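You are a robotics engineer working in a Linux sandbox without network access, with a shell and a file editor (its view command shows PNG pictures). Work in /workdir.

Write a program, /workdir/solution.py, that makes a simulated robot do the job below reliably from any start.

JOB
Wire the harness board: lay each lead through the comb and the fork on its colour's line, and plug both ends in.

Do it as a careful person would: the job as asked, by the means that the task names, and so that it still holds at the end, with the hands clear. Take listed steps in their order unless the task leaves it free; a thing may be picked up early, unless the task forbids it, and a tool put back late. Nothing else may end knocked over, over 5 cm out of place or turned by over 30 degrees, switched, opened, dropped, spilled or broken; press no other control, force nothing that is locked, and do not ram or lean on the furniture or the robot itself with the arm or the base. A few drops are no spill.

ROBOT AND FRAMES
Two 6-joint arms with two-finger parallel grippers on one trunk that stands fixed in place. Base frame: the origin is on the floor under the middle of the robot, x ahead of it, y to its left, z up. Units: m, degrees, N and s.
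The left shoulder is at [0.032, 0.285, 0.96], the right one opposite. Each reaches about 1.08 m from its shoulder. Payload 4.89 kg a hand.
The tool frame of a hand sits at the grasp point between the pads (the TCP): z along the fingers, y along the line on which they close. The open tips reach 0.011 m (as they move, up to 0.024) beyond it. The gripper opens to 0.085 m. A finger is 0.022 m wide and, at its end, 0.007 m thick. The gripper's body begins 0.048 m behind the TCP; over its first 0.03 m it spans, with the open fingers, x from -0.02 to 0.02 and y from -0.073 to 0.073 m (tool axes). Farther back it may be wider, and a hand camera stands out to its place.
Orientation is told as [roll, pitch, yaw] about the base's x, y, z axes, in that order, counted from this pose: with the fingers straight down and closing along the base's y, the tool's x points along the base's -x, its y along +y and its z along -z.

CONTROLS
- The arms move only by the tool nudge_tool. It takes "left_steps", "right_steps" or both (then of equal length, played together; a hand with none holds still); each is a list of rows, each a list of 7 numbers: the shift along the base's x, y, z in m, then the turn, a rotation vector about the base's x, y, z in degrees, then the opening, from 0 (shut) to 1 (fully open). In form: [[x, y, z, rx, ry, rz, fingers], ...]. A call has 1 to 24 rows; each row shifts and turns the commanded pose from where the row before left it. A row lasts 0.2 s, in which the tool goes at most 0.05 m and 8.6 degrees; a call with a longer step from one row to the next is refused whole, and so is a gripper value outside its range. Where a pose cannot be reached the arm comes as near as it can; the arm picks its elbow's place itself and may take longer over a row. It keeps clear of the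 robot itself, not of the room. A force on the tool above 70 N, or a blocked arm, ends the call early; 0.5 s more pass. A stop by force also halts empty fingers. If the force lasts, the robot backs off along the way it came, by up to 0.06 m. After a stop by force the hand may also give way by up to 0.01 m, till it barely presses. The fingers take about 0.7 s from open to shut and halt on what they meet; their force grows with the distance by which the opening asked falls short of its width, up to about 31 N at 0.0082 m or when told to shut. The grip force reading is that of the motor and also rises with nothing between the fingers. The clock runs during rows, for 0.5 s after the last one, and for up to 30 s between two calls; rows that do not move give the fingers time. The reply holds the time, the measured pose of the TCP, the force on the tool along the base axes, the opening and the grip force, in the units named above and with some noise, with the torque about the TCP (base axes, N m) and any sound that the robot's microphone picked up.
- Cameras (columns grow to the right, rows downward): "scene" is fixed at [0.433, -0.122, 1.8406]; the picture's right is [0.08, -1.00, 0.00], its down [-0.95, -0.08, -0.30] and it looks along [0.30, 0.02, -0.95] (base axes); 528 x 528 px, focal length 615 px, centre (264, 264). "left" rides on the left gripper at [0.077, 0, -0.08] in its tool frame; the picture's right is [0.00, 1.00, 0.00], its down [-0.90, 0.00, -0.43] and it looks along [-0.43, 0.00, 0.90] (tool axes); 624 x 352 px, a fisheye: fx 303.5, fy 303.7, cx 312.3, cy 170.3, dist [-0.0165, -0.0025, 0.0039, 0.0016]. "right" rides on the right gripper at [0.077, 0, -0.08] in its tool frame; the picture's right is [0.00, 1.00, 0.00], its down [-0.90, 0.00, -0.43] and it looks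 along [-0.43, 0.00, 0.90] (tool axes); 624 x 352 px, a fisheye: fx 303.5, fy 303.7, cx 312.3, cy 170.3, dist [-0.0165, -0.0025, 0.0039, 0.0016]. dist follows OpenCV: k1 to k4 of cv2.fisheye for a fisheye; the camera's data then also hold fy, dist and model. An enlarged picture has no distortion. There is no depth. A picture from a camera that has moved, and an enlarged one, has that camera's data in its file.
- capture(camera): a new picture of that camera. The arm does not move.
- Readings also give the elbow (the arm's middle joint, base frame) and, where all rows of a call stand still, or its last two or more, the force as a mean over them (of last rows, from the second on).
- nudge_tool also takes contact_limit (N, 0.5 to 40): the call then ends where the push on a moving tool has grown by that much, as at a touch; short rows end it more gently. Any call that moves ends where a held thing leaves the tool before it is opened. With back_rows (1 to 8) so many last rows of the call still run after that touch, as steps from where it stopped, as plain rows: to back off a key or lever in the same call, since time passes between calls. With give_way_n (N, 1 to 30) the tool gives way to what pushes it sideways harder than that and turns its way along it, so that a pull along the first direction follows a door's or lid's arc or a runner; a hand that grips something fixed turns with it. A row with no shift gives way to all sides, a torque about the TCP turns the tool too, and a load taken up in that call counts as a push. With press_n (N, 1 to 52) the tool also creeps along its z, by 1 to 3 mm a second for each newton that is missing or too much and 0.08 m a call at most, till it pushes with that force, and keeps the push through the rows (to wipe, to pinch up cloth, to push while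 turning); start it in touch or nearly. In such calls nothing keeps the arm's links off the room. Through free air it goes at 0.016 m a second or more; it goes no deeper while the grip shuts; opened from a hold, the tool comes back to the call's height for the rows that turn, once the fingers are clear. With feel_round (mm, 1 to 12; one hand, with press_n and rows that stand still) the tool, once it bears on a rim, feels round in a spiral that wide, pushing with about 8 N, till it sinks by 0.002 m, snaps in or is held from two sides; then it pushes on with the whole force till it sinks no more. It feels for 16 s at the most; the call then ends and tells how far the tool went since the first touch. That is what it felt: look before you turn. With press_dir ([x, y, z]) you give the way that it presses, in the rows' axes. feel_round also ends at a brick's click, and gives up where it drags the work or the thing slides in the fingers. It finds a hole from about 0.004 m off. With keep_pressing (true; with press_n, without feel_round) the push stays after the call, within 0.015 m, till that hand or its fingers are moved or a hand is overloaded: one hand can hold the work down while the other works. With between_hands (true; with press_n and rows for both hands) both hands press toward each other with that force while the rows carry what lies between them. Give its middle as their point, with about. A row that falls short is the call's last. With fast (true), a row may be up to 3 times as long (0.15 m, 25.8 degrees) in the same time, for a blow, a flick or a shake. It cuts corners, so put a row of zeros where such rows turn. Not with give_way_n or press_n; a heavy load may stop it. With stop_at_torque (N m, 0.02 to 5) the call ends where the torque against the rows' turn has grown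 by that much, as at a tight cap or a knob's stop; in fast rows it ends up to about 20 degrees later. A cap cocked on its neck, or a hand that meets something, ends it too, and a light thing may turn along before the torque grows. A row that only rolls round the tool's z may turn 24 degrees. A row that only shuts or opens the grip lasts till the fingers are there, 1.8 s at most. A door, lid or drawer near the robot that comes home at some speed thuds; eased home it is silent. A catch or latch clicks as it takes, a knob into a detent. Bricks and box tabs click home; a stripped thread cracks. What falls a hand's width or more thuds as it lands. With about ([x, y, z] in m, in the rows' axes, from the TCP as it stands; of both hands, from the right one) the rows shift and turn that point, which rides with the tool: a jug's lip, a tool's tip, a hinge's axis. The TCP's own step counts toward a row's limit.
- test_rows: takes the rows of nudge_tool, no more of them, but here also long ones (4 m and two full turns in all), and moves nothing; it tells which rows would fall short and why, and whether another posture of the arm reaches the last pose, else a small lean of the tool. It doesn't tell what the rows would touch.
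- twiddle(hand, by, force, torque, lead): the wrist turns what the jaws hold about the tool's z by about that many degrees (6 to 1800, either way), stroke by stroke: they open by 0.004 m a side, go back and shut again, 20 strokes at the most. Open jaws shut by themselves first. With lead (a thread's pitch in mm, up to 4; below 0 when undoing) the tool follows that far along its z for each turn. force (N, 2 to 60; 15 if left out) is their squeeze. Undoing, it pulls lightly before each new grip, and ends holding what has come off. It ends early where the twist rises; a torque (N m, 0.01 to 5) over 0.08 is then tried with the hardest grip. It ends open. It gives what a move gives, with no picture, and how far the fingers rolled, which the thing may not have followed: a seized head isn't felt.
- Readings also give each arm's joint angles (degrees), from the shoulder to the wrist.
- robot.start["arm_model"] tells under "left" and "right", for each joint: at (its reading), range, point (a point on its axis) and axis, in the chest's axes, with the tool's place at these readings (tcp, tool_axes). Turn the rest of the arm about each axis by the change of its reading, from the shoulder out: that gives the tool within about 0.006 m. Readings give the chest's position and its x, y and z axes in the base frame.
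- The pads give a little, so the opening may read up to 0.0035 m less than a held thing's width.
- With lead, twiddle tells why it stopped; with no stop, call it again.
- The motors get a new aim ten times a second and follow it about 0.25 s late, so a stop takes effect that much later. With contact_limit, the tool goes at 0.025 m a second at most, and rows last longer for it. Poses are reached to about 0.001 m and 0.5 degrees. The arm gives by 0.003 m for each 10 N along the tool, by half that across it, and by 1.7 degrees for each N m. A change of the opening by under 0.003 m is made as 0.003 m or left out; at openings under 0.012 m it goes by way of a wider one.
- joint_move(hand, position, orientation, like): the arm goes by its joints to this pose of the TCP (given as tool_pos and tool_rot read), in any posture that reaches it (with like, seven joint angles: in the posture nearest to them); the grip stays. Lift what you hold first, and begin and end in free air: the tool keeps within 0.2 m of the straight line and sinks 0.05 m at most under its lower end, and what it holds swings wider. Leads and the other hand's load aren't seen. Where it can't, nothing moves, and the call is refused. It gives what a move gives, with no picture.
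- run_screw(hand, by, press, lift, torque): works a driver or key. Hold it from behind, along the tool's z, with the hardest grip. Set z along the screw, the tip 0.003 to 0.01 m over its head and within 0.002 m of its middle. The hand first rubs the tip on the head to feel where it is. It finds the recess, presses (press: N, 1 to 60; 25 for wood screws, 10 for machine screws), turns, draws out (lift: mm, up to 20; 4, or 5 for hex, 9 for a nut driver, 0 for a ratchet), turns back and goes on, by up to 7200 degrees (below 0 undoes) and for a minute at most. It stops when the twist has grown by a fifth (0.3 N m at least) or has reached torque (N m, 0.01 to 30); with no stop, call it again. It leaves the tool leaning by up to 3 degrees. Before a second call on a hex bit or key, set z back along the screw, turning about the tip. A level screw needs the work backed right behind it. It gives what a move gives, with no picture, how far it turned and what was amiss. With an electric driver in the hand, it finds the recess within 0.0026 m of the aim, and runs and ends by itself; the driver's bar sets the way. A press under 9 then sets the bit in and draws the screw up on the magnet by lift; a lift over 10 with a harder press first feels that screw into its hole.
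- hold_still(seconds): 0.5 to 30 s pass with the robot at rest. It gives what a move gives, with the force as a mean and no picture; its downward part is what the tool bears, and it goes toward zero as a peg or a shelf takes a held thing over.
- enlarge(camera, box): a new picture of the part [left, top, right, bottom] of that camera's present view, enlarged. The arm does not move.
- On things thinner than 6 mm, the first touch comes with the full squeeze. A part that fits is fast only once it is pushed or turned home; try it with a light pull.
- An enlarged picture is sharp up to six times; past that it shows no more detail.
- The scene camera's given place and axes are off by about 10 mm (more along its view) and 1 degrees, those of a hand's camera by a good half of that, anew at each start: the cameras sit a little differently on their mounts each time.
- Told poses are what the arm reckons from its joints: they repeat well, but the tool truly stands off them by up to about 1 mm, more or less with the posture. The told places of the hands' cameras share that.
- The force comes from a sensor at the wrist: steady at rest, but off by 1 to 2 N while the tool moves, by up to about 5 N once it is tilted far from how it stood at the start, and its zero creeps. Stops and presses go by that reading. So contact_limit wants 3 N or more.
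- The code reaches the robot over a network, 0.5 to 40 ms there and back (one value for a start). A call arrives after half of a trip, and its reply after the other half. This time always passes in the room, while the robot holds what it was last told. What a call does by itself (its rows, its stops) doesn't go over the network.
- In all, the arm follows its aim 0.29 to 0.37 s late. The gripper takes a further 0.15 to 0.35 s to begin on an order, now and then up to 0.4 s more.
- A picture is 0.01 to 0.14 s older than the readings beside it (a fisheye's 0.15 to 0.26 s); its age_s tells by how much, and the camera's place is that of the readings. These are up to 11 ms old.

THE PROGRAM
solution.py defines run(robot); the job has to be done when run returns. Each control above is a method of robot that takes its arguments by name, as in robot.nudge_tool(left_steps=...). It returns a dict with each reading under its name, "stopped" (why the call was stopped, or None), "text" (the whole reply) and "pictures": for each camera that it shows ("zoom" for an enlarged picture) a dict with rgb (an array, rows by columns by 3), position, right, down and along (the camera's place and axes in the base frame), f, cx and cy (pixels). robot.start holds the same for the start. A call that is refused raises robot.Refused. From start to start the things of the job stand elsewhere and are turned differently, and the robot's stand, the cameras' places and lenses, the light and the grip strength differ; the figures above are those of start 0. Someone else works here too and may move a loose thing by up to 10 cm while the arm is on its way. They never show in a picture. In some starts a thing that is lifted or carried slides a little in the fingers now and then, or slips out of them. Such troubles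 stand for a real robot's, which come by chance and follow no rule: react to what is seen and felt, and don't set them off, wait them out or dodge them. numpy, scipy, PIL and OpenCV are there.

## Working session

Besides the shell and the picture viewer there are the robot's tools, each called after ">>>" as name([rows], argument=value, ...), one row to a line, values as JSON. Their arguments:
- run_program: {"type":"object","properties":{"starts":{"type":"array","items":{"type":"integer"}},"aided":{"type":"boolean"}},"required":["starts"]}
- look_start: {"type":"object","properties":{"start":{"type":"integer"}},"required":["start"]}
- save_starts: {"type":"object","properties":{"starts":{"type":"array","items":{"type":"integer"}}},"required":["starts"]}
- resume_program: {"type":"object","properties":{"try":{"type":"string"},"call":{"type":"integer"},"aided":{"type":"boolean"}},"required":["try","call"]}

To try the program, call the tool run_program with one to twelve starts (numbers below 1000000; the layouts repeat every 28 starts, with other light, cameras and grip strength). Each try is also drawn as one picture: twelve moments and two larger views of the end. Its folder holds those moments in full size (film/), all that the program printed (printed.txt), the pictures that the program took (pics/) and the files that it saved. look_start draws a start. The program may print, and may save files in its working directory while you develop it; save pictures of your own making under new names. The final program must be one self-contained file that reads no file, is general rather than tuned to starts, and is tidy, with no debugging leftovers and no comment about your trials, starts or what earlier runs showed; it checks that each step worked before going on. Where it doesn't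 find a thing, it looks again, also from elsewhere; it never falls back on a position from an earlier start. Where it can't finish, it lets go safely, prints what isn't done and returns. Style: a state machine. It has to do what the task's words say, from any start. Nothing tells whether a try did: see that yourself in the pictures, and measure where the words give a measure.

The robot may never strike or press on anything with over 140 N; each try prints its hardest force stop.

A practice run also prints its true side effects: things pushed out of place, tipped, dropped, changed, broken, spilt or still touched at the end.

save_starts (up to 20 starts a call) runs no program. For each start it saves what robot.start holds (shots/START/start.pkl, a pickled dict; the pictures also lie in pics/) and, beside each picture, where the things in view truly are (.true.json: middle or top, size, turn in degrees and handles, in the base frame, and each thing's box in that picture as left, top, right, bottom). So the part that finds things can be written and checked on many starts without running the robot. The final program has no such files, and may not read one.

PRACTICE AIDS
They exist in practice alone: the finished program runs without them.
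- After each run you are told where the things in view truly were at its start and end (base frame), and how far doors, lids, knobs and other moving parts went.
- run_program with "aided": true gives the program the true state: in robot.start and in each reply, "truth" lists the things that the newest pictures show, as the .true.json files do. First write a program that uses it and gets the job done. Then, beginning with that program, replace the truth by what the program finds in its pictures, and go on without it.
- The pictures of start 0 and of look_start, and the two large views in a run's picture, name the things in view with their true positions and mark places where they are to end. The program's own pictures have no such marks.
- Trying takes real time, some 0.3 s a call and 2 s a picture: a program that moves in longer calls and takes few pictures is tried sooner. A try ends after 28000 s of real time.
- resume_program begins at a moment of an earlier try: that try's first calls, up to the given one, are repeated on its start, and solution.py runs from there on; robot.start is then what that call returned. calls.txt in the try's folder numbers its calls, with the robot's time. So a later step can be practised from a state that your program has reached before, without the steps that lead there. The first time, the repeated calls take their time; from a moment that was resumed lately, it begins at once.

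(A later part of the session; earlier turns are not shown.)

View /workdir/view/a.png

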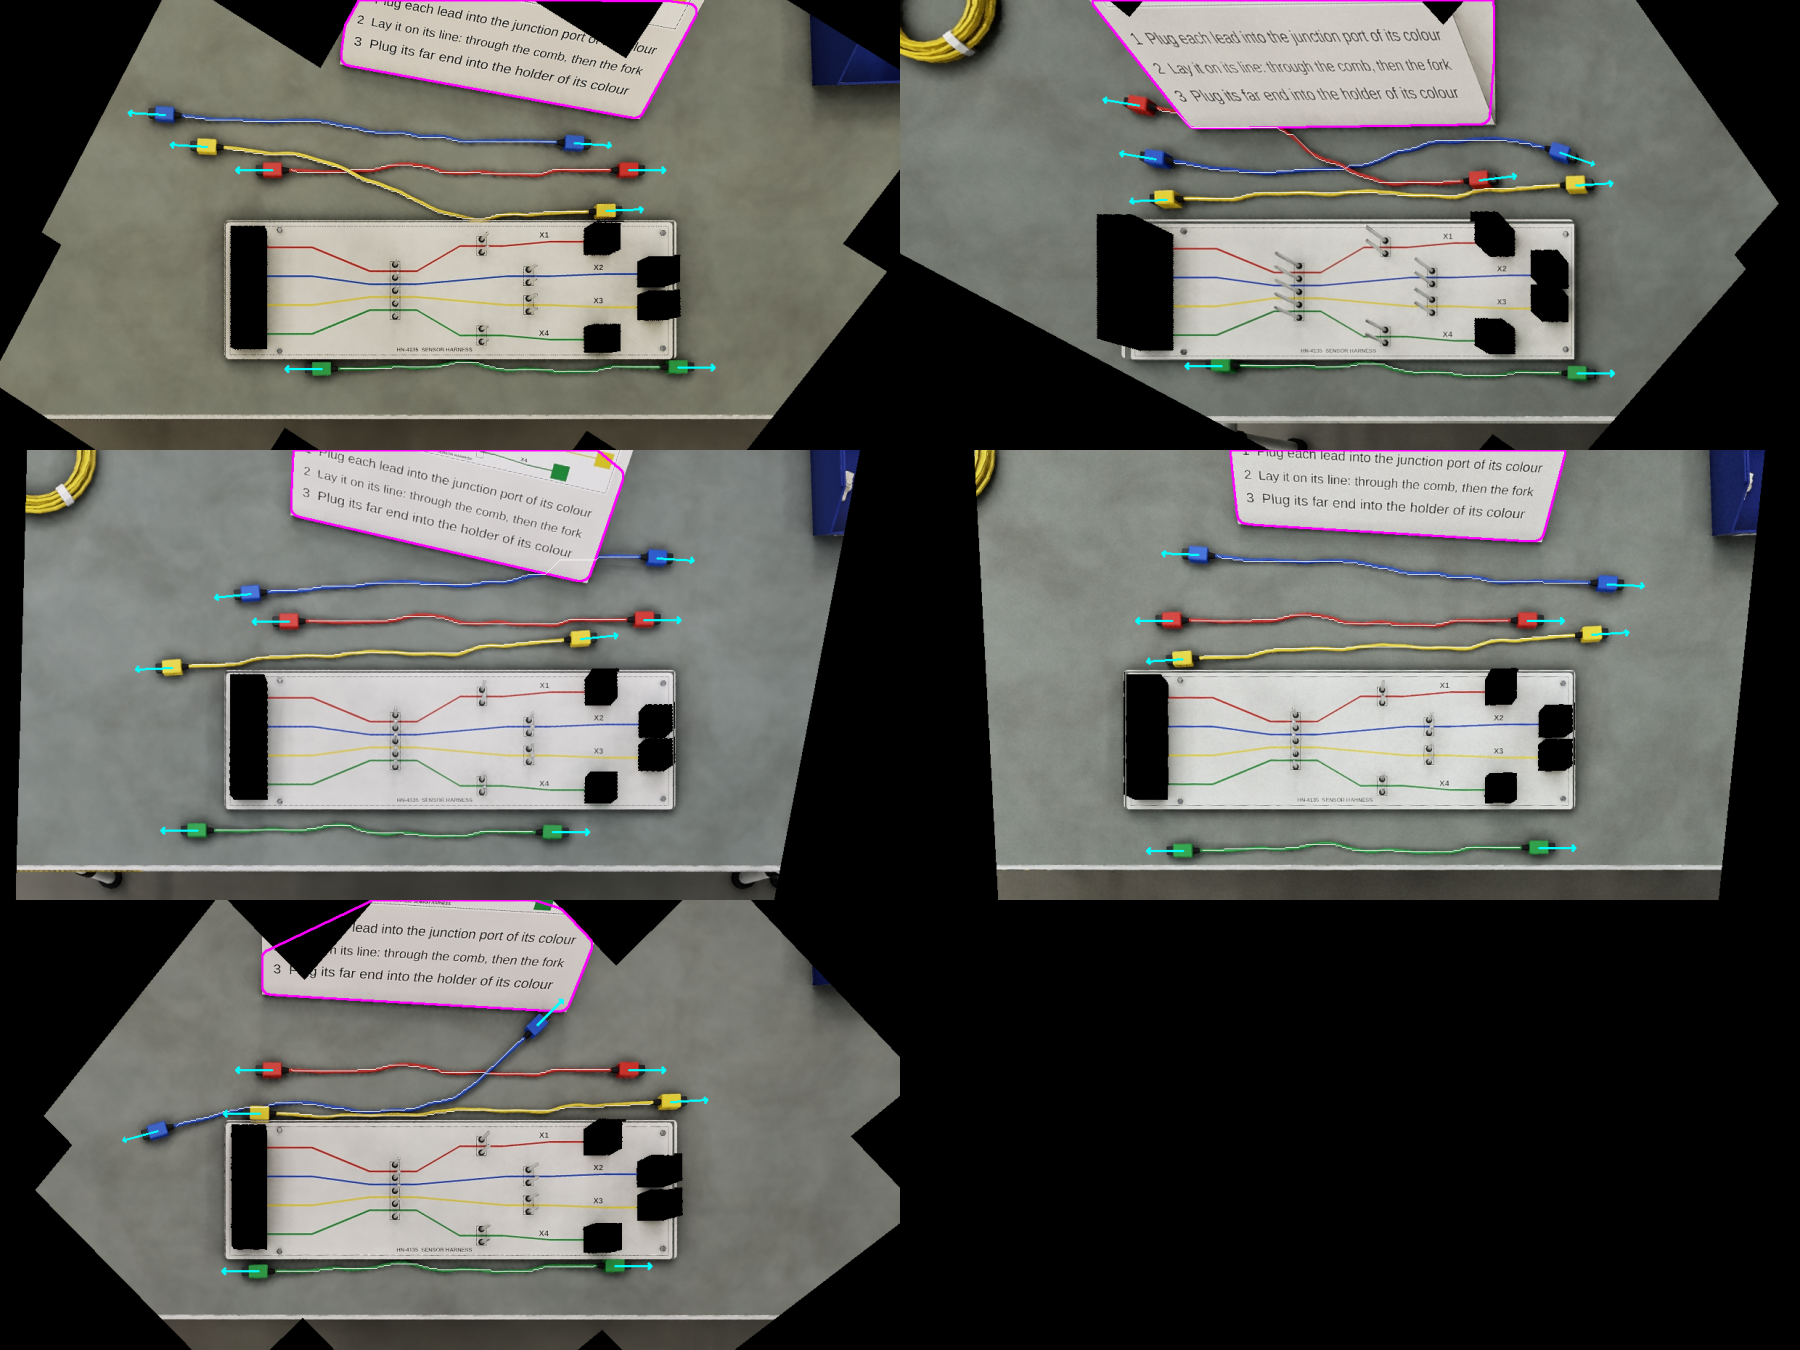

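```bash
cd /workdir && ls && wc -l src/*.py dev/*.py && cat src/a_geometry.py
```

```text
dev
pics
runs
shots
solution.py
src
start0
view
  208 src/a_geometry.py
  454 src/b_vision.py
  205 src/c_rig.py
  114 src/d_bench.py
   44 dev/ba0.py
   94 dev/ba1.py
   37 dev/base.py
   24 dev/e1.py
   26 dev/e2.py
   39 dev/e3.py
    6 dev/lib.py
   14 dev/mont.py
   25 dev/ov.py
   11 dev/pics.py
   17 dev/rec.py
   19 dev/replay.py
    8 dev/show.py
    8 dev/snaps.py
   18 dev/t1.py
   11 dev/t2.py
   20 dev/t3.py
   30 dev/x1.py
   26 dev/x2.py
   17 dev/x3.py
    6 dev/x4.py
   30 dev/x5.py
   61 dev/x_common.py
 1572 total
"""Wires the harness board with two arms.

The board is found with the scene camera and then serves as the target on which
all three cameras are calibrated.  Each lead is taken by both plugs, plugged into
the junction, laid through the comb and its fork, and plugged into its holder.

Board frame: origin in the middle of the board's top face, y along the board
toward the junction, x across it toward the red line, z up.
Plug frame: origin in the middle of the body, y toward the nose, z through the
wide faces.  Lengths are in metres and angles in degrees.
"""
import itertools
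import math

import cv2
import numpy as np
from scipy import ndimage, sparse
from scipy.optimize import least_squares
from scipy.sparse.csgraph import dijkstra
from scipy.spatial import ConvexHull
from scipy.spatial.transform import Rotation

MM = 0.001
EX, EY, EZ = np.eye(3)


# --------------------------------------------------------------------------
# Geometry
# --------------------------------------------------------------------------

def turn(vector):
    """Rotation matrix of a rotation vector in degrees."""
    return Rotation.from_rotvec(vector, degrees=True).as_matrix()


def turn_vector(matrix):
    return Rotation.from_matrix(matrix).as_rotvec(degrees=True)


def unit(vector):
    return vector / np.maximum(np.linalg.norm(vector, axis=-1, keepdims=True), 1e-12)


def length(vector):
    return float(np.linalg.norm(vector))


def level(vector):
    return vector * (1.0, 1.0, 0.0)


def bearing(vector):
    return math.degrees(math.atan2(vector[1], vector[0]))


def mm(*values):
    return np.array(values, float) * MM


class Pose:
    """A rigid transform: place p and axes R (as columns)."""

    def __init__(self, p=(0.0, 0.0, 0.0), R=np.eye(3)):
        self.p, self.R = np.array(p, float), np.array(R, float)

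    @staticmethod
    def of(six):
        return Pose(six[:3], turn(six[3:]))

    def six(self):
        return np.r_[self.p, turn_vector(self.R)]

    def __matmul__(self, other):
        return Pose(self(other.p), self.R @ other.R)

    def __call__(self, points):
        return np.asarray(points) @ self.R.T + self.p

    def inv(self):
        return Pose(-self.p @ self.R, self.R.T)

    def shifted(self, shift):
        return Pose(self.p + shift, self.R)


def flat_plug(middle, heading):
    """Pose of a plug that lies flat with its nose toward this bearing."""
    return Pose(middle, turn((heading - 90) * EZ))


def spread(metres, degrees):
    """Standard deviations of a small rigid motion."""
    return np.r_[np.broadcast_to(metres, 3), np.broadcast_to(degrees, 3)].astype(float)


def robust_fit(residuals, start, sigma, scale):
    """Gauss-Newton with Cauchy weights and a zero-mean Gaussian prior."""
    x = np.array(start, float)
    steps = np.diag(sigma * 1e-3)
    for _ in range(5):
        r = residuals(x)
        J = np.column_stack([(residuals(x + step) - r) / 1e-3 for step in steps])
        weight = 1.0 / (scale ** 2 + r ** 2)
        x -= sigma * np.linalg.solve(J.T @ (J * weight[:, None]) + np.eye(len(x)),
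                                     J.T @ (weight * r) + x / sigma)
    return x


def box_corners(low, high):
    return np.array(list(itertools.product(*zip(low, high))))


# --------------------------------------------------------------------------
# Dimensions of the board, a lead and a finger
# --------------------------------------------------------------------------

BENCH_HEIGHTS = (0.55, 0.95)
BENCH_AREA = (mm(-220, -620), mm(400, 620))
BOARD_HALF = mm(95, 309.3)
TABLE_Z = -12 * MM
JUNCTION_BOX = (mm(-79, 254, 0), mm(79, 296, 38))
PORT_Z = 20 * MM
COMB_Y = 74.7 * MM
SLOT_PITCH = 18 * MM
PIN_HEIGHT = 42 * MM
PIN_RADIUS = 2.5 * MM
BODY_HALF = mm(9, 13, 7)
BODY_CHAMFER = 1.2 * MM
BOOT_END = mm(0, -23, 0)
CORD_RADIUS = 2 * MM
FULL_GAP = 85 * MM
FINGERTIP = 24 * MM
FINGER_WIDTH = 22 * MM


class Line:
    """One colour's way over the board: port, comb slot, fork, holder."""

    def __init__(self, name, channel, xs, ys, cord_length):
        port_x, slot_x, fork_x, holder_x = mm(*xs)
        fork_y, bend_y, holder_y = mm(*ys)
        self.name, self.channel, self.cord_length = name, channel, cord_length
        self.comb = np.array([slot_x, COMB_Y, 0.0])
        self.fork = np.array([fork_x, fork_y, 0.0])
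        self.mouth = {"junction": Pose([port_x, JUNCTION_BOX[0][1], PORT_Z]),
                      "holder": Pose([holder_x, holder_y, PORT_Z], turn(180 * EZ))}
        self.label = np.array([port_x, 273.4 * MM, JUNCTION_BOX[1][2]])
        self.holder_box = (np.array([holder_x, holder_y, 0.0]) + mm(-16, -32, 0),
                           np.array([holder_x, holder_y, 0.0]) + mm(16, 0, 36))
        self.holder = np.mean(self.holder_box, axis=0)
        self.printed = np.array([(x, y, 0.0) for x, y in (
            (port_x, JUNCTION_BOX[0][1]), (port_x, 189.4 * MM), (slot_x, COMB_Y + 35 * MM),
            (slot_x, COMB_Y - 30 * MM), (fork_x, fork_y + 30 * MM), (fork_x, fork_y - 30 * MM),
            (holder_x, bend_y), (holder_x, holder_y))])

    def seat(self, end):
        """Pose of a plug that is home at this end."""
        return self.mouth[end] @ Pose(-BODY_HALF[1] * EY)


LINES = [Line("red", 0, (60, 27, 62, 68), (-45.0, -140, -189.9), 0.443),
         Line("blue", 1, (20, 9, 20, 23), (-109.6, -215, -264.3), 0.518),
         Line("yellow", 2, (-20, -9, -20, -23), (-109.6, -215, -264.3), 0.518),
         Line("green", 3, (-60, -27, -62, -68), (-45.0, -140, -189.9), 0.443)]
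LIGHT, DARK = 4, 5
PINS = np.unique(np.round([slot + side * SLOT_PITCH / 2 * EX for line in LINES
                           for slot in (line.comb, line.fork) for side in (-1, 1)], 6), axis=0)
BLOCKS = [JUNCTION_BOX] + [line.holder_box for line in LINES]


def along_polyline(corners, spacing, margin=0.0):
    """Evenly spaced points on a polyline, away from its corners, and their tangents."""
    points, tangents = [], []
    for a, b in zip(corners[:-1], corners[1:]):
        span = length(b - a)
        for s in np.linspace(margin, span - margin, max(2, round(span / spacing))):
            points.append(a + unit(b - a) * s)
            tangents.append(unit(b - a))
    return np.array(points), np.array(tangents)


def rectangle(middle, u, v):
    return np.array([middle + a * u + b * v for a, b in ((-1, -1), (1, -1), (1, 1), (-1, 1), (-1, -1))])


class Marks:
    """Sample points of one printed stripe or edge of the board."""

    def __init__(self, corners, spacing, margin, channel, width, facing=EZ):
        self.points, self.tangents = along_polyline(corners, spacing, margin)
        self.channel, self.width, self.facing = channel, width, facing


def board_marks():
    marks = [Marks(rectangle(np.zeros(3), 89 * MM * EX, 303.25 * MM * EY), 12 * MM, 8 * MM, DARK, 0.5 * MM)]
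    for line in LINES:
        marks.append(Marks(line.printed, 7 * MM, 7 * MM, line.channel, 2.4 * MM))
        marks.append(Marks(rectangle(line.label, 15.15 * MM * EX, 15.15 * MM * EY),
                           5 * MM, 5 * MM, line.channel, None))
        for mouth in line.mouth.values():
            marks.append(Marks(rectangle(mouth.p, 7 * MM * EX, 5 * MM * EZ), 2 * MM, 1.5 * MM,
                               LIGHT, 0.8 * MM, -mouth.R[:, 1]))
    return marks


MARKS = board_marks()
BODY_CORNERS = np.array([sign * (BODY_HALF - BODY_CHAMFER * (1 - axis))
                         for sign in box_corners([-1] * 3, [1] * 3) for axis in np.eye(3)])
```

```bash
cd /workdir && cat src/b_vision.py
```

```text
# --------------------------------------------------------------------------
# Pictures
# --------------------------------------------------------------------------

def told_camera(picture):
    axes = np.column_stack([picture["right"], picture["down"], picture["along"]])
    return Pose(picture["position"], Rotation.from_matrix(axes).as_matrix())


def project(picture, local):
    """Pixels of points given in the camera's own axes (pinhole or fisheye)."""
    x, y, z = np.moveaxis(local, -1, 0)
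    if picture.get("model") == "fisheye":
        radius = np.maximum(np.hypot(x, y), 1e-9)
        angle = np.arctan2(radius, z)
        gain = angle * np.polyval([*picture["dist"][::-1], 1.0], angle ** 2) / radius
    else:
        gain = 1.0 / np.maximum(z, 1e-3)
    return np.stack([picture["f"] * x * gain + picture["cx"],
                     picture.get("fy", picture["f"]) * y * gain + picture["cy"]], axis=-1) - 0.5


def sample(image, pixels):
    return cv2.remap(image, pixels[..., 0].astype(np.float32), pixels[..., 1].astype(np.float32),
                     cv2.INTER_LINEAR, borderMode=cv2.BORDER_REPLICATE)


def colour_channels(rgb):
    """How red, blue, yellow, green, light and dark each pixel is."""
    r, g, b = np.moveaxis(rgb.astype(np.float32), -1, 0)
    light = (r + g + b) / 3
    return np.stack([r - np.maximum(g, b), b - np.maximum(r, g), np.minimum(r, g) - b,
                     g - np.maximum(r, b), light, 255 - light])


def colour_masks(rgb):
    """For each of the four colours, the pixels that plainly have it."""
    chroma = colour_channels(rgb)[:4]
    return (chroma > 0.27 * rgb.max(axis=-1) + 6) & (chroma >= chroma.max(axis=0))


def disc(radius):
    size = 2 * max(1, round(radius)) + 1
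    return cv2.getStructuringElement(cv2.MORPH_ELLIPSE, (size, size))


def morph(mask, operation, radius):
    return cv2.morphologyEx(mask.astype(np.uint8), operation, disc(radius)) > 0


class View:
    """A picture with its camera's pose, and the corners of its hand's fingers, in the board frame."""

    def __init__(self, picture, camera, fingers=None):
        self.picture, self.camera, self.fingers = picture, camera, fingers
        self.rgb = np.ascontiguousarray(picture["rgb"])
        self.channels = colour_channels(self.rgb)
        self.masks = colour_masks(self.rgb)

    def pixels(self, points, camera=None):
        return project(self.picture, (camera or self.camera).inv()(points))

    def shows(self, pixels, margin=2):
        rows, columns = self.rgb.shape[:2]
        return np.all((pixels > margin) & (pixels < np.array([columns, rows]) - 1 - margin), axis=-1)

    def scale(self, points):
        """Pixels per metre at these points."""
        return self.picture["f"] / np.linalg.norm(points - self.camera.p, axis=-1)

    def hidden(self):
        """The pixels that the blocks on the board and the camera's own fingers cover."""
        hidden = np.zeros(self.rgb.shape[:2], np.uint8)
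        for corners in [box_corners(low - 1.5 * MM, high + 1.5 * MM) for low, high in BLOCKS] + (self.fingers or []):
            if self.camera.inv()(corners)[:, 2].min() > 0.01:
                cv2.fillConvexPoly(hidden, cv2.convexHull(np.round(self.pixels(corners)).astype(np.int32)), 255)
        return hidden

    def on_plane(self, pixel, z):
        """The point at height z that a pixel of a pinhole picture looks at."""
        offset = (np.asarray(pixel) + 0.5 - (self.picture["cx"], self.picture["cy"])) / self.picture["f"]
        ray = self.camera.R @ np.r_[offset, 1.0]
        return self.camera.p + ray * (z - self.camera.p[2]) / ray[2]

    def blobs(self, channel, radius):
        """Middles and areas of the patches of a colour that hold a disc of this radius."""
        mask = morph(morph(self.masks[channel], cv2.MORPH_CLOSE, radius * 0.8), cv2.MORPH_OPEN, radius)
        _, _, stats, middles = cv2.connectedComponentsWithStats(mask.astype(np.uint8))
        return list(zip(middles[1:], stats[1:, cv2.CC_STAT_AREA]))

    def profiles(self, channel, pixels, normals, offsets):
        return sample(self.channels[channel], pixels[:, None] + offsets[None, :, None] * normals[:, None])


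def stripe_offsets(profiles, offsets, contrast):
    """Middle of the single stripe in each profile, and whether there is one."""
    base = np.maximum(profiles[:, 0], profiles[:, -1])[:, None]
    rise = profiles.max(axis=1, keepdims=True) - base
    weight = np.clip(profiles - base - 0.4 * rise, 0, None)
    single = (np.diff((weight > 0).astype(int), axis=1) == 1).sum(axis=1) == 1
    return weight @ offsets / np.maximum(weight.sum(axis=1), 1e-6), single & (rise[:, 0] > contrast)


def edge_offsets(profiles, offsets, contrast):
    """Where a colour ends for the last time in each profile, and whether it does."""
    profiles = np.maximum(profiles, 0)
    count, size = profiles.shape
    rows = np.arange(count)
    near = max(2, round(3.0 / (offsets[1] - offsets[0])))
    inside = profiles > np.maximum(0.3 * profiles.max(axis=1, keepdims=True), 0.6 * contrast)
    last = size - 1 - np.argmax(inside[:, ::-1], axis=1)
    window = np.clip(last[:, None] + np.arange(-near, near + 1), 0, size - 1)
    fall = np.clip(-np.diff(profiles[rows[:, None], window], axis=1), 0, None)
    weight = np.clip(fall - 0.3 * fall.max(axis=1, keepdims=True), 0, None)
    middles = (offsets[window[:, 1:]] + offsets[window[:, :-1]]) / 2
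    found = inside.any(axis=1) & (last < size - 2) & (fall.sum(axis=1) > 0.6 * contrast)
    return (weight * middles).sum(axis=1) / np.maximum(weight.sum(axis=1), 1e-6), found


def match_marks(view, reach):
    """The board's marks as found within reach of where the view expects them."""
    matches = []
    for marks in MARKS:
        if marks.channel >= LIGHT and reach > 2.5 * MM:
            continue
        pixels = view.pixels(marks.points)
        keep = view.shows(pixels, 6) & (unit(view.camera.p - marks.points) @ marks.facing > 0.4)
        if not keep.any():
            continue
        points, pixels = marks.points[keep], pixels[keep]
        tangents = unit(view.pixels(points + MM * marks.tangents[keep]) - pixels)
        normals = np.column_stack([-tangents[:, 1], tangents[:, 0]])
        half = (reach + (marks.width or 0) * 0.8) * view.scale(points).mean() + 2
        offsets = np.arange(-half, half, 0.5)
        profiles = view.profiles(marks.channel, pixels, normals, offsets)
        if marks.width:
            shift, found = stripe_offsets(profiles, offsets, 25 if marks.channel < LIGHT else 12)
        else:
            shift, found = edge_offsets(profiles, offsets, 40)
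        matches.append(np.c_[points, pixels + normals * shift[:, None], normals][found])
    return np.concatenate(matches) if matches else np.zeros((0, 7))


def align_view(view, reaches, sigma):
    """Moves the view's camera until the board's marks fit; gives the number that do."""
    start, x, good = view.camera, np.zeros(6), 0
    for reach in reaches:
        found = match_marks(view, reach)
        if len(found) < 12:
            view.camera = start
            return 0
        points, pixels, normals = found[:, :3], found[:, 3:5], found[:, 5:]

        def residuals(six):
            return ((view.pixels(points, start @ Pose.of(six)) - pixels) * normals).sum(axis=1)

        x = robust_fit(residuals, x, sigma, max(0.4, 0.2 * reach * view.scale(points).mean()))
        view.camera = start @ Pose.of(x)
        good = int((np.abs(residuals(x)) < 0.7).sum())
    return good


def block_blobs(view, distance):
    """For each colour, the pixels that may be the middle of its label or holder."""
    scale = view.picture["f"] / distance
    return [[middle for middle, area in view.blobs(line.channel, 7 * MM * scale)
             if (15 * MM * scale) ** 2 < area < (65 * MM * scale) ** 2] for line in LINES]


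def pair_blocks(view, blobs, within):
    """Pairs the labels and holders with the nearest blobs of their colour."""
    pairs = []
    for line, middles in zip(LINES, blobs):
        for point in (line.label, line.holder):
            misses = [length(middle - view.pixels(point)) / view.scale(point) for middle in middles]
            if misses and min(misses) < within:
                pairs.append((point, middles[int(np.argmin(misses))]))
    return pairs


def align_to_blocks(view, pairs, sigma):
    start = view.camera
    points, pixels = map(np.array, zip(*pairs))
    x = np.zeros(6)
    for scale in (20 * MM, 4 * MM):
        x = robust_fit(lambda six: (view.pixels(points, start @ Pose.of(six)) - pixels).ravel(),
                       x, sigma, scale * view.scale(points).mean())
    view.camera = start @ Pose.of(x)


def find_board(picture, distance):
    """The level board's pose in the base frame from a picture of all of it, or None.

    The wiring chart shows the same pattern smaller, which makes it seem to lie
    far below; of all the patterns that fit, the highest is the board.
    """
    told = told_camera(picture)
    view = View(picture, told)
    blobs = block_blobs(view, distance)
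    fits = []
    for line in LINES:
        model = line.label - line.holder
        for label, holder in itertools.permutations(blobs[line.channel], 2):
            view.camera = told
            a, b = (view.on_plane(pixel, told.p[2] - 1.0) for pixel in (label, holder))
            R = turn((bearing(a - b) - bearing(model)) * EZ)
            board = Pose(told.p + (a - told.p) * length(model[:2]) / length(a - b) - R @ line.label, R)
            if BENCH_HEIGHTS[0] < board.p[2] < BENCH_HEIGHTS[1]:
                view.camera = board.inv() @ told
                fits.append((pair_blocks(view, blobs, 25 * MM), board))
    fits = [fit for fit in fits if len(fit[0]) >= 6]
    if not fits:
        return None
    top = max(board.p[2] for _, board in fits)
    pairs, board = max((fit for fit in fits if fit[1].p[2] > top - 0.1), key=lambda fit: len(fit[0]))
    points, pixels = map(np.array, zip(*pairs))
    view.camera = told
    x = robust_fit(lambda six: (view.pixels((board @ Pose.of(six))(points)) - pixels).ravel(),
                   np.zeros(6), spread(0.05, (0.001, 0.001, 5)), 2.0)
    return board @ Pose.of(x)


def acquire(view, distance):
    """Aligns a view whose camera pose is only roughly known; gives the number of marks that fit."""
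    pairs = pair_blocks(view, block_blobs(view, distance), 70 * MM)
    if len(pairs) < 3:
        return 0
    sigma = spread(0.03, 1.5)
    align_to_blocks(view, pairs, sigma)
    return align_view(view, mm(7, 5, 3, 2, 1.2, 0.8), sigma)


def solve_mounts(board, shots):
    """The board's pose and each hand camera's error on its mount.

    A shot is (hand, told camera pose in the base frame, true one in the board frame).
    """
    hands = sorted({hand for hand, _, _ in shots})

    def unpack(x):
        return (board @ Pose.of(np.r_[x[:3], 0, 0, x[3]]),
                {hand: Pose.of(x[4 + 6 * i:10 + 6 * i]) for i, hand in enumerate(hands)})

    def residuals(x):
        moved, mounts = unpack(x)
        return np.concatenate([((moved @ true).inv() @ told @ mounts[hand]).six() / spread(0.4 * MM, 0.08)
                               for hand, told, true in shots])

    sigma = np.r_[0.03, 0.03, 0.03, 2.0, np.tile(spread((0.008, 0.008, 0.016), 0.7), len(hands))]
    x = np.zeros(len(sigma))
    fit = least_squares(lambda u: np.r_[residuals(u * sigma), u], x)
    return (*unpack(fit.x * sigma), float(np.abs(residuals(fit.x * sigma)).max()))


# --------------------------------------------------------------------------
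# Plugs
# --------------------------------------------------------------------------

def ring(y, radius):
    angles = np.radians(np.arange(0, 360, 20))
    return np.column_stack([radius * np.cos(angles), np.full(len(angles), y), radius * np.sin(angles)])


NOSE_CORNERS = box_corners(mm(-6, 13, -4), mm(6, 22.5, 4))
BOOT_CORNERS = np.vstack([ring(y * MM, radius * MM) for y, radius in ((-13, 4.45), (-17, 4.15), (-23, 3.0))])
CORD_STUB = np.vstack([ring(y * MM, 2.15 * MM) for y in (-23, -40)])


def silhouette(view, plug, corners):
    """Points on a convex part's silhouette (plug frame) and their outward normals in the picture."""
    pixels = view.pixels(plug(corners))
    hull = ConvexHull(pixels).vertices
    spacing = max(2.5, 0.4 * MM * view.scale(plug.p))
    points, normals = [], []
    for i, j in zip(hull, np.roll(hull, -1)):
        edge = pixels[j] - pixels[i]
        count = max(1, round(length(edge) / spacing))
        points.append(corners[i] + np.outer((np.arange(count) + 0.5) / count, corners[j] - corners[i]))
        normals.append(np.tile(unit(np.array([edge[1], -edge[0]])), (count, 1)))
    return np.vstack(points), np.vstack(normals)


def depth_inside(view, plug, corners, points):
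    """How far (m) the points appear inside a convex part's silhouette."""
    planes = ConvexHull(view.pixels(plug(corners))).equations
    return -(view.pixels(plug(points)) @ planes[:, :2].T + planes[:, 2]).max(axis=1) / view.scale(plug.p)


def colour_outline(view, plug, tool):
    """Where the plug's colour ends in this view; the flanks that a tool's pads shade are left out."""
    points, normals = silhouette(view, plug, BODY_CORNERS)
    keep = np.ones(len(points), bool)
    if tool is not None:
        x, _, z = (tool.inv() @ plug)(points).T
        keep &= (np.abs(points[:, 0]) < 7.7 * MM) | (np.abs(x) > FINGER_WIDTH / 2 + MM) | (z > FINGERTIP - MM)
    toward_nose = unit(plug.inv()(view.camera.p))[1]
    parts = []
    if abs(toward_nose) > 0.15:
        near = NOSE_CORNERS if toward_nose > 0 else BOOT_CORNERS
        keep &= depth_inside(view, plug, near, points) < -0.8 * MM
        edge, outward = silhouette(view, plug, near)
        over_body = depth_inside(view, plug, BODY_CORNERS, edge) > 0.8 * MM
        parts.append((edge[over_body], -outward[over_body]))
    if toward_nose < -0.15:
        edge, outward = silhouette(view, plug, CORD_STUB)
        over_boot = (edge[:, 1] > -23.1 * MM) & (np.abs(edge[:, 0]) < 1.5 * MM)
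        parts.append((edge[over_boot], outward[over_boot]))
    points, normals = map(np.vstack, zip((points[keep], normals[keep]), *parts))
    shown = view.shows(view.pixels(plug(points)), 4)
    return points[shown], normals[shown]


def fit_plug(view, channel, start, sigma, reaches, tool=None):
    """The plug's pose fitted to the outline of its colour, and the share of the outline that fits."""
    x, share = np.zeros(6), 0.0
    scale = view.scale(start.p)
    for reach in reaches:
        plug = start @ Pose.of(x)
        points, normals = colour_outline(view, plug, tool)
        if len(points) < 12:
            return start, 0.0
        pixels = view.pixels(plug(points))
        offsets = np.arange(-reach * scale - 3, reach * scale + 3, 0.5)
        shift, found = edge_offsets(view.profiles(channel, pixels, normals, offsets), offsets, 18)
        if found.sum() < 12:
            return start, 0.0
        edge = pixels + normals * shift[:, None]

        def residuals(six):
            return ((view.pixels((start @ Pose.of(six))(points)) - edge) * normals).sum(axis=1)[found]

        x = robust_fit(residuals, x, sigma, max(1.0, 0.25 * reach * scale))
        share = float((np.abs(residuals(x)) < max(1.0, 0.3 * MM * scale)).sum() / len(points))
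    return start @ Pose.of(x), share


def best_plug_fit(view, channel, starts, sigma, tool=None):
    """The best of the fits from several starts; it stops at one that fits well."""
    best = (starts[0], 0.0)
    for start in starts:
        best = max(best, fit_plug(view, channel, start, sigma, mm(3, 2, 1, 0.5, 0.35), tool), key=lambda fit: fit[1])
        if best[1] > 0.88:
            break
    return best


# --------------------------------------------------------------------------
# The bench seen from above
# --------------------------------------------------------------------------

def ground_z(points):
    """Height of the board or the table under these points."""
    return np.where(np.all(np.abs(points[..., :2]) < BOARD_HALF, axis=-1), 0.0, TABLE_Z)


class Plan:
    """Views redrawn as seen from above, at a height over the board and the table."""

    def __init__(self, views, low, high, height, cell=MM):
        self.low, self.cell = np.array(low[:2]), cell
        x, y = np.meshgrid(np.arange(low[0], high[0], cell), np.arange(low[1], high[1], cell), indexing="ij")
        self.points = np.dstack([x, y, np.zeros_like(x)])
        self.points[..., 2] = ground_z(self.points) + height
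        self.seen = np.zeros(x.shape, bool)
        self.rgb = np.zeros(x.shape + (3,), np.uint8)
        for view in views:
            pixels = view.pixels(self.points)
            new = view.shows(pixels) & (sample(view.hidden(), pixels) == 0) & ~self.seen
            self.rgb[new] = sample(view.rgb, pixels)[new]
            self.seen |= new
        self.masks = colour_masks(self.rgb)
        self.light = self.rgb.max(axis=-1).astype(np.float32)

    def cells(self, points):
        """Column and row of these points."""
        return (np.asarray(points)[..., 1::-1] - self.low[::-1]) / self.cell

    def at(self, image, points):
        return sample(np.asarray(image, np.float32), self.cells(points))

    def plugs(self, channel):
        """(score, pose) of every patch of this colour with a dark nose and boot, best first."""
        solid = morph(self.masks[channel], cv2.MORPH_OPEN, 5 * MM / self.cell)
        count, labels = cv2.connectedComponents(solid.astype(np.uint8))
        headings = np.arange(0, 360, 3)
        ahead = np.array([turn(heading * EZ)[:, 0] for heading in headings])[:, None]
        aside = np.cross(ahead, EZ)
        colourless = self.seen & ~self.masks.any(axis=0)
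        coloured = self.masks[channel].astype(np.float32)
        found = []
        for label in range(1, count):
            patch = self.points[labels == label]
            if not 150 < len(patch) * (self.cell / MM) ** 2 < 1300:
                continue
            middle = patch.mean(axis=0)

            def mean(image, ys, xs):
                x, y = np.array(list(itertools.product(xs, ys))).T[..., None] * MM
                return self.at(image, middle + x * aside + y * ahead).mean(axis=1)

            around = max(np.percentile(mean(self.light, [36, 42], [0]), 60), 40.0)
            dark = np.clip(1.7 - 2 * self.light / around, 0, 1) * colourless + 0.3 * ~self.seen
            nose, boot = mean(dark, [16, 18, 20], [-3, 0, 3]), mean(dark, [-16, -18, -20], [-1, 1])
            score = (nose + boot + np.minimum(nose, boot) + mean(coloured, [-26, -28, -30], [-1, 0, 1])
                     - mean(coloured, [18, 22, 26], [-1, 0, 1]))
            best = int(np.argmax(ndimage.gaussian_filter1d(score, 1.5, mode="wrap")))
            if score[best] > 1.2:
                found.append((float(score[best]), flat_plug(middle, headings[best])))
        return sorted(found, key=lambda entry: -entry[0])

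    def trace(self, channel, a, b):
        """The way from a to b that keeps best to this colour, as points."""
        stride = 2
        cost = np.where(self.masks[channel], 1.0, np.where(self.masks.any(axis=0) | ~self.seen, 4.0, 10.0))
        cost, points = cost[::stride, ::stride], self.points[::stride, ::stride].reshape(-1, 3)
        index = np.arange(cost.size).reshape(cost.shape)
        inner = index[1:-1, 1:-1].ravel()
        steps = [(inner + row * cost.shape[1] + column, math.hypot(row, column))
                 for row, column in ((0, 1), (1, -1), (1, 0), (1, 1))]
        weights = np.concatenate([(cost.flat[inner] + cost.flat[outer]) * span for outer, span in steps])
        graph = sparse.csr_matrix((weights, (np.tile(inner, 4), np.concatenate([outer for outer, _ in steps]))),
                                  shape=(cost.size, cost.size))
        first, last = (inner[np.argmin(np.linalg.norm(level(points[inner] - end), axis=1))] for end in (a, b))
        before = dijkstra(graph, directed=False, indices=first, return_predecessors=True)[1]
        way = [last]
        while way[-1] != first:
            way.append(before[way[-1]])
        return points[way]


def locate_plug(view, channel, guess):
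    """The pose of the plug near the guess, however it lies, or None."""
    plan = Plan([view], guess.p - 0.06, guess.p + 0.06, BODY_HALF[2], 0.5 * MM)
    patches = sorted((pose for _, pose in plan.plugs(channel)), key=lambda pose: length(pose.p - guess.p))
    starts = [rough @ Pose(mm(0, 0, rise), turn([pitch, roll, 0])) for rough in patches[:1] + [guess]
              for pitch, roll, rise in ((0, 0, 0), (0, 90, 2), (0, 25, 3), (0, -25, 3), (15, 0, 4), (-15, 0, 4))]
    plug, share = best_plug_fit(view, channel, starts, spread(mm(5, 5, 2), (6, 8, 10)))
    if plug.R[2, 2] < 0:
        plug = plug @ Pose(R=turn(180 * EY))
    return plug if share > 0.65 else None


def cord_offset(view, channel, gate, height):
    """How far along x from the gate's middle the cord seems to pass at this height, or None.

    The printed line has the cord's colour but is too thin to hold the disc.
    """
    plan = Plan([view], gate - mm(60, 10, 0), gate + mm(60, 10, 0), height, 0.2 * MM)
    cord = morph(morph(plan.masks[channel], cv2.MORPH_CLOSE, 2), cv2.MORPH_OPEN, 8)
    labels, count = ndimage.label(cord[:, cord.shape[1] // 2])
    offsets = [plan.points[labels == label, 0, 0].mean() - gate[0] for label in range(1, count + 1)]
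    return min(offsets, key=abs, default=None)
```

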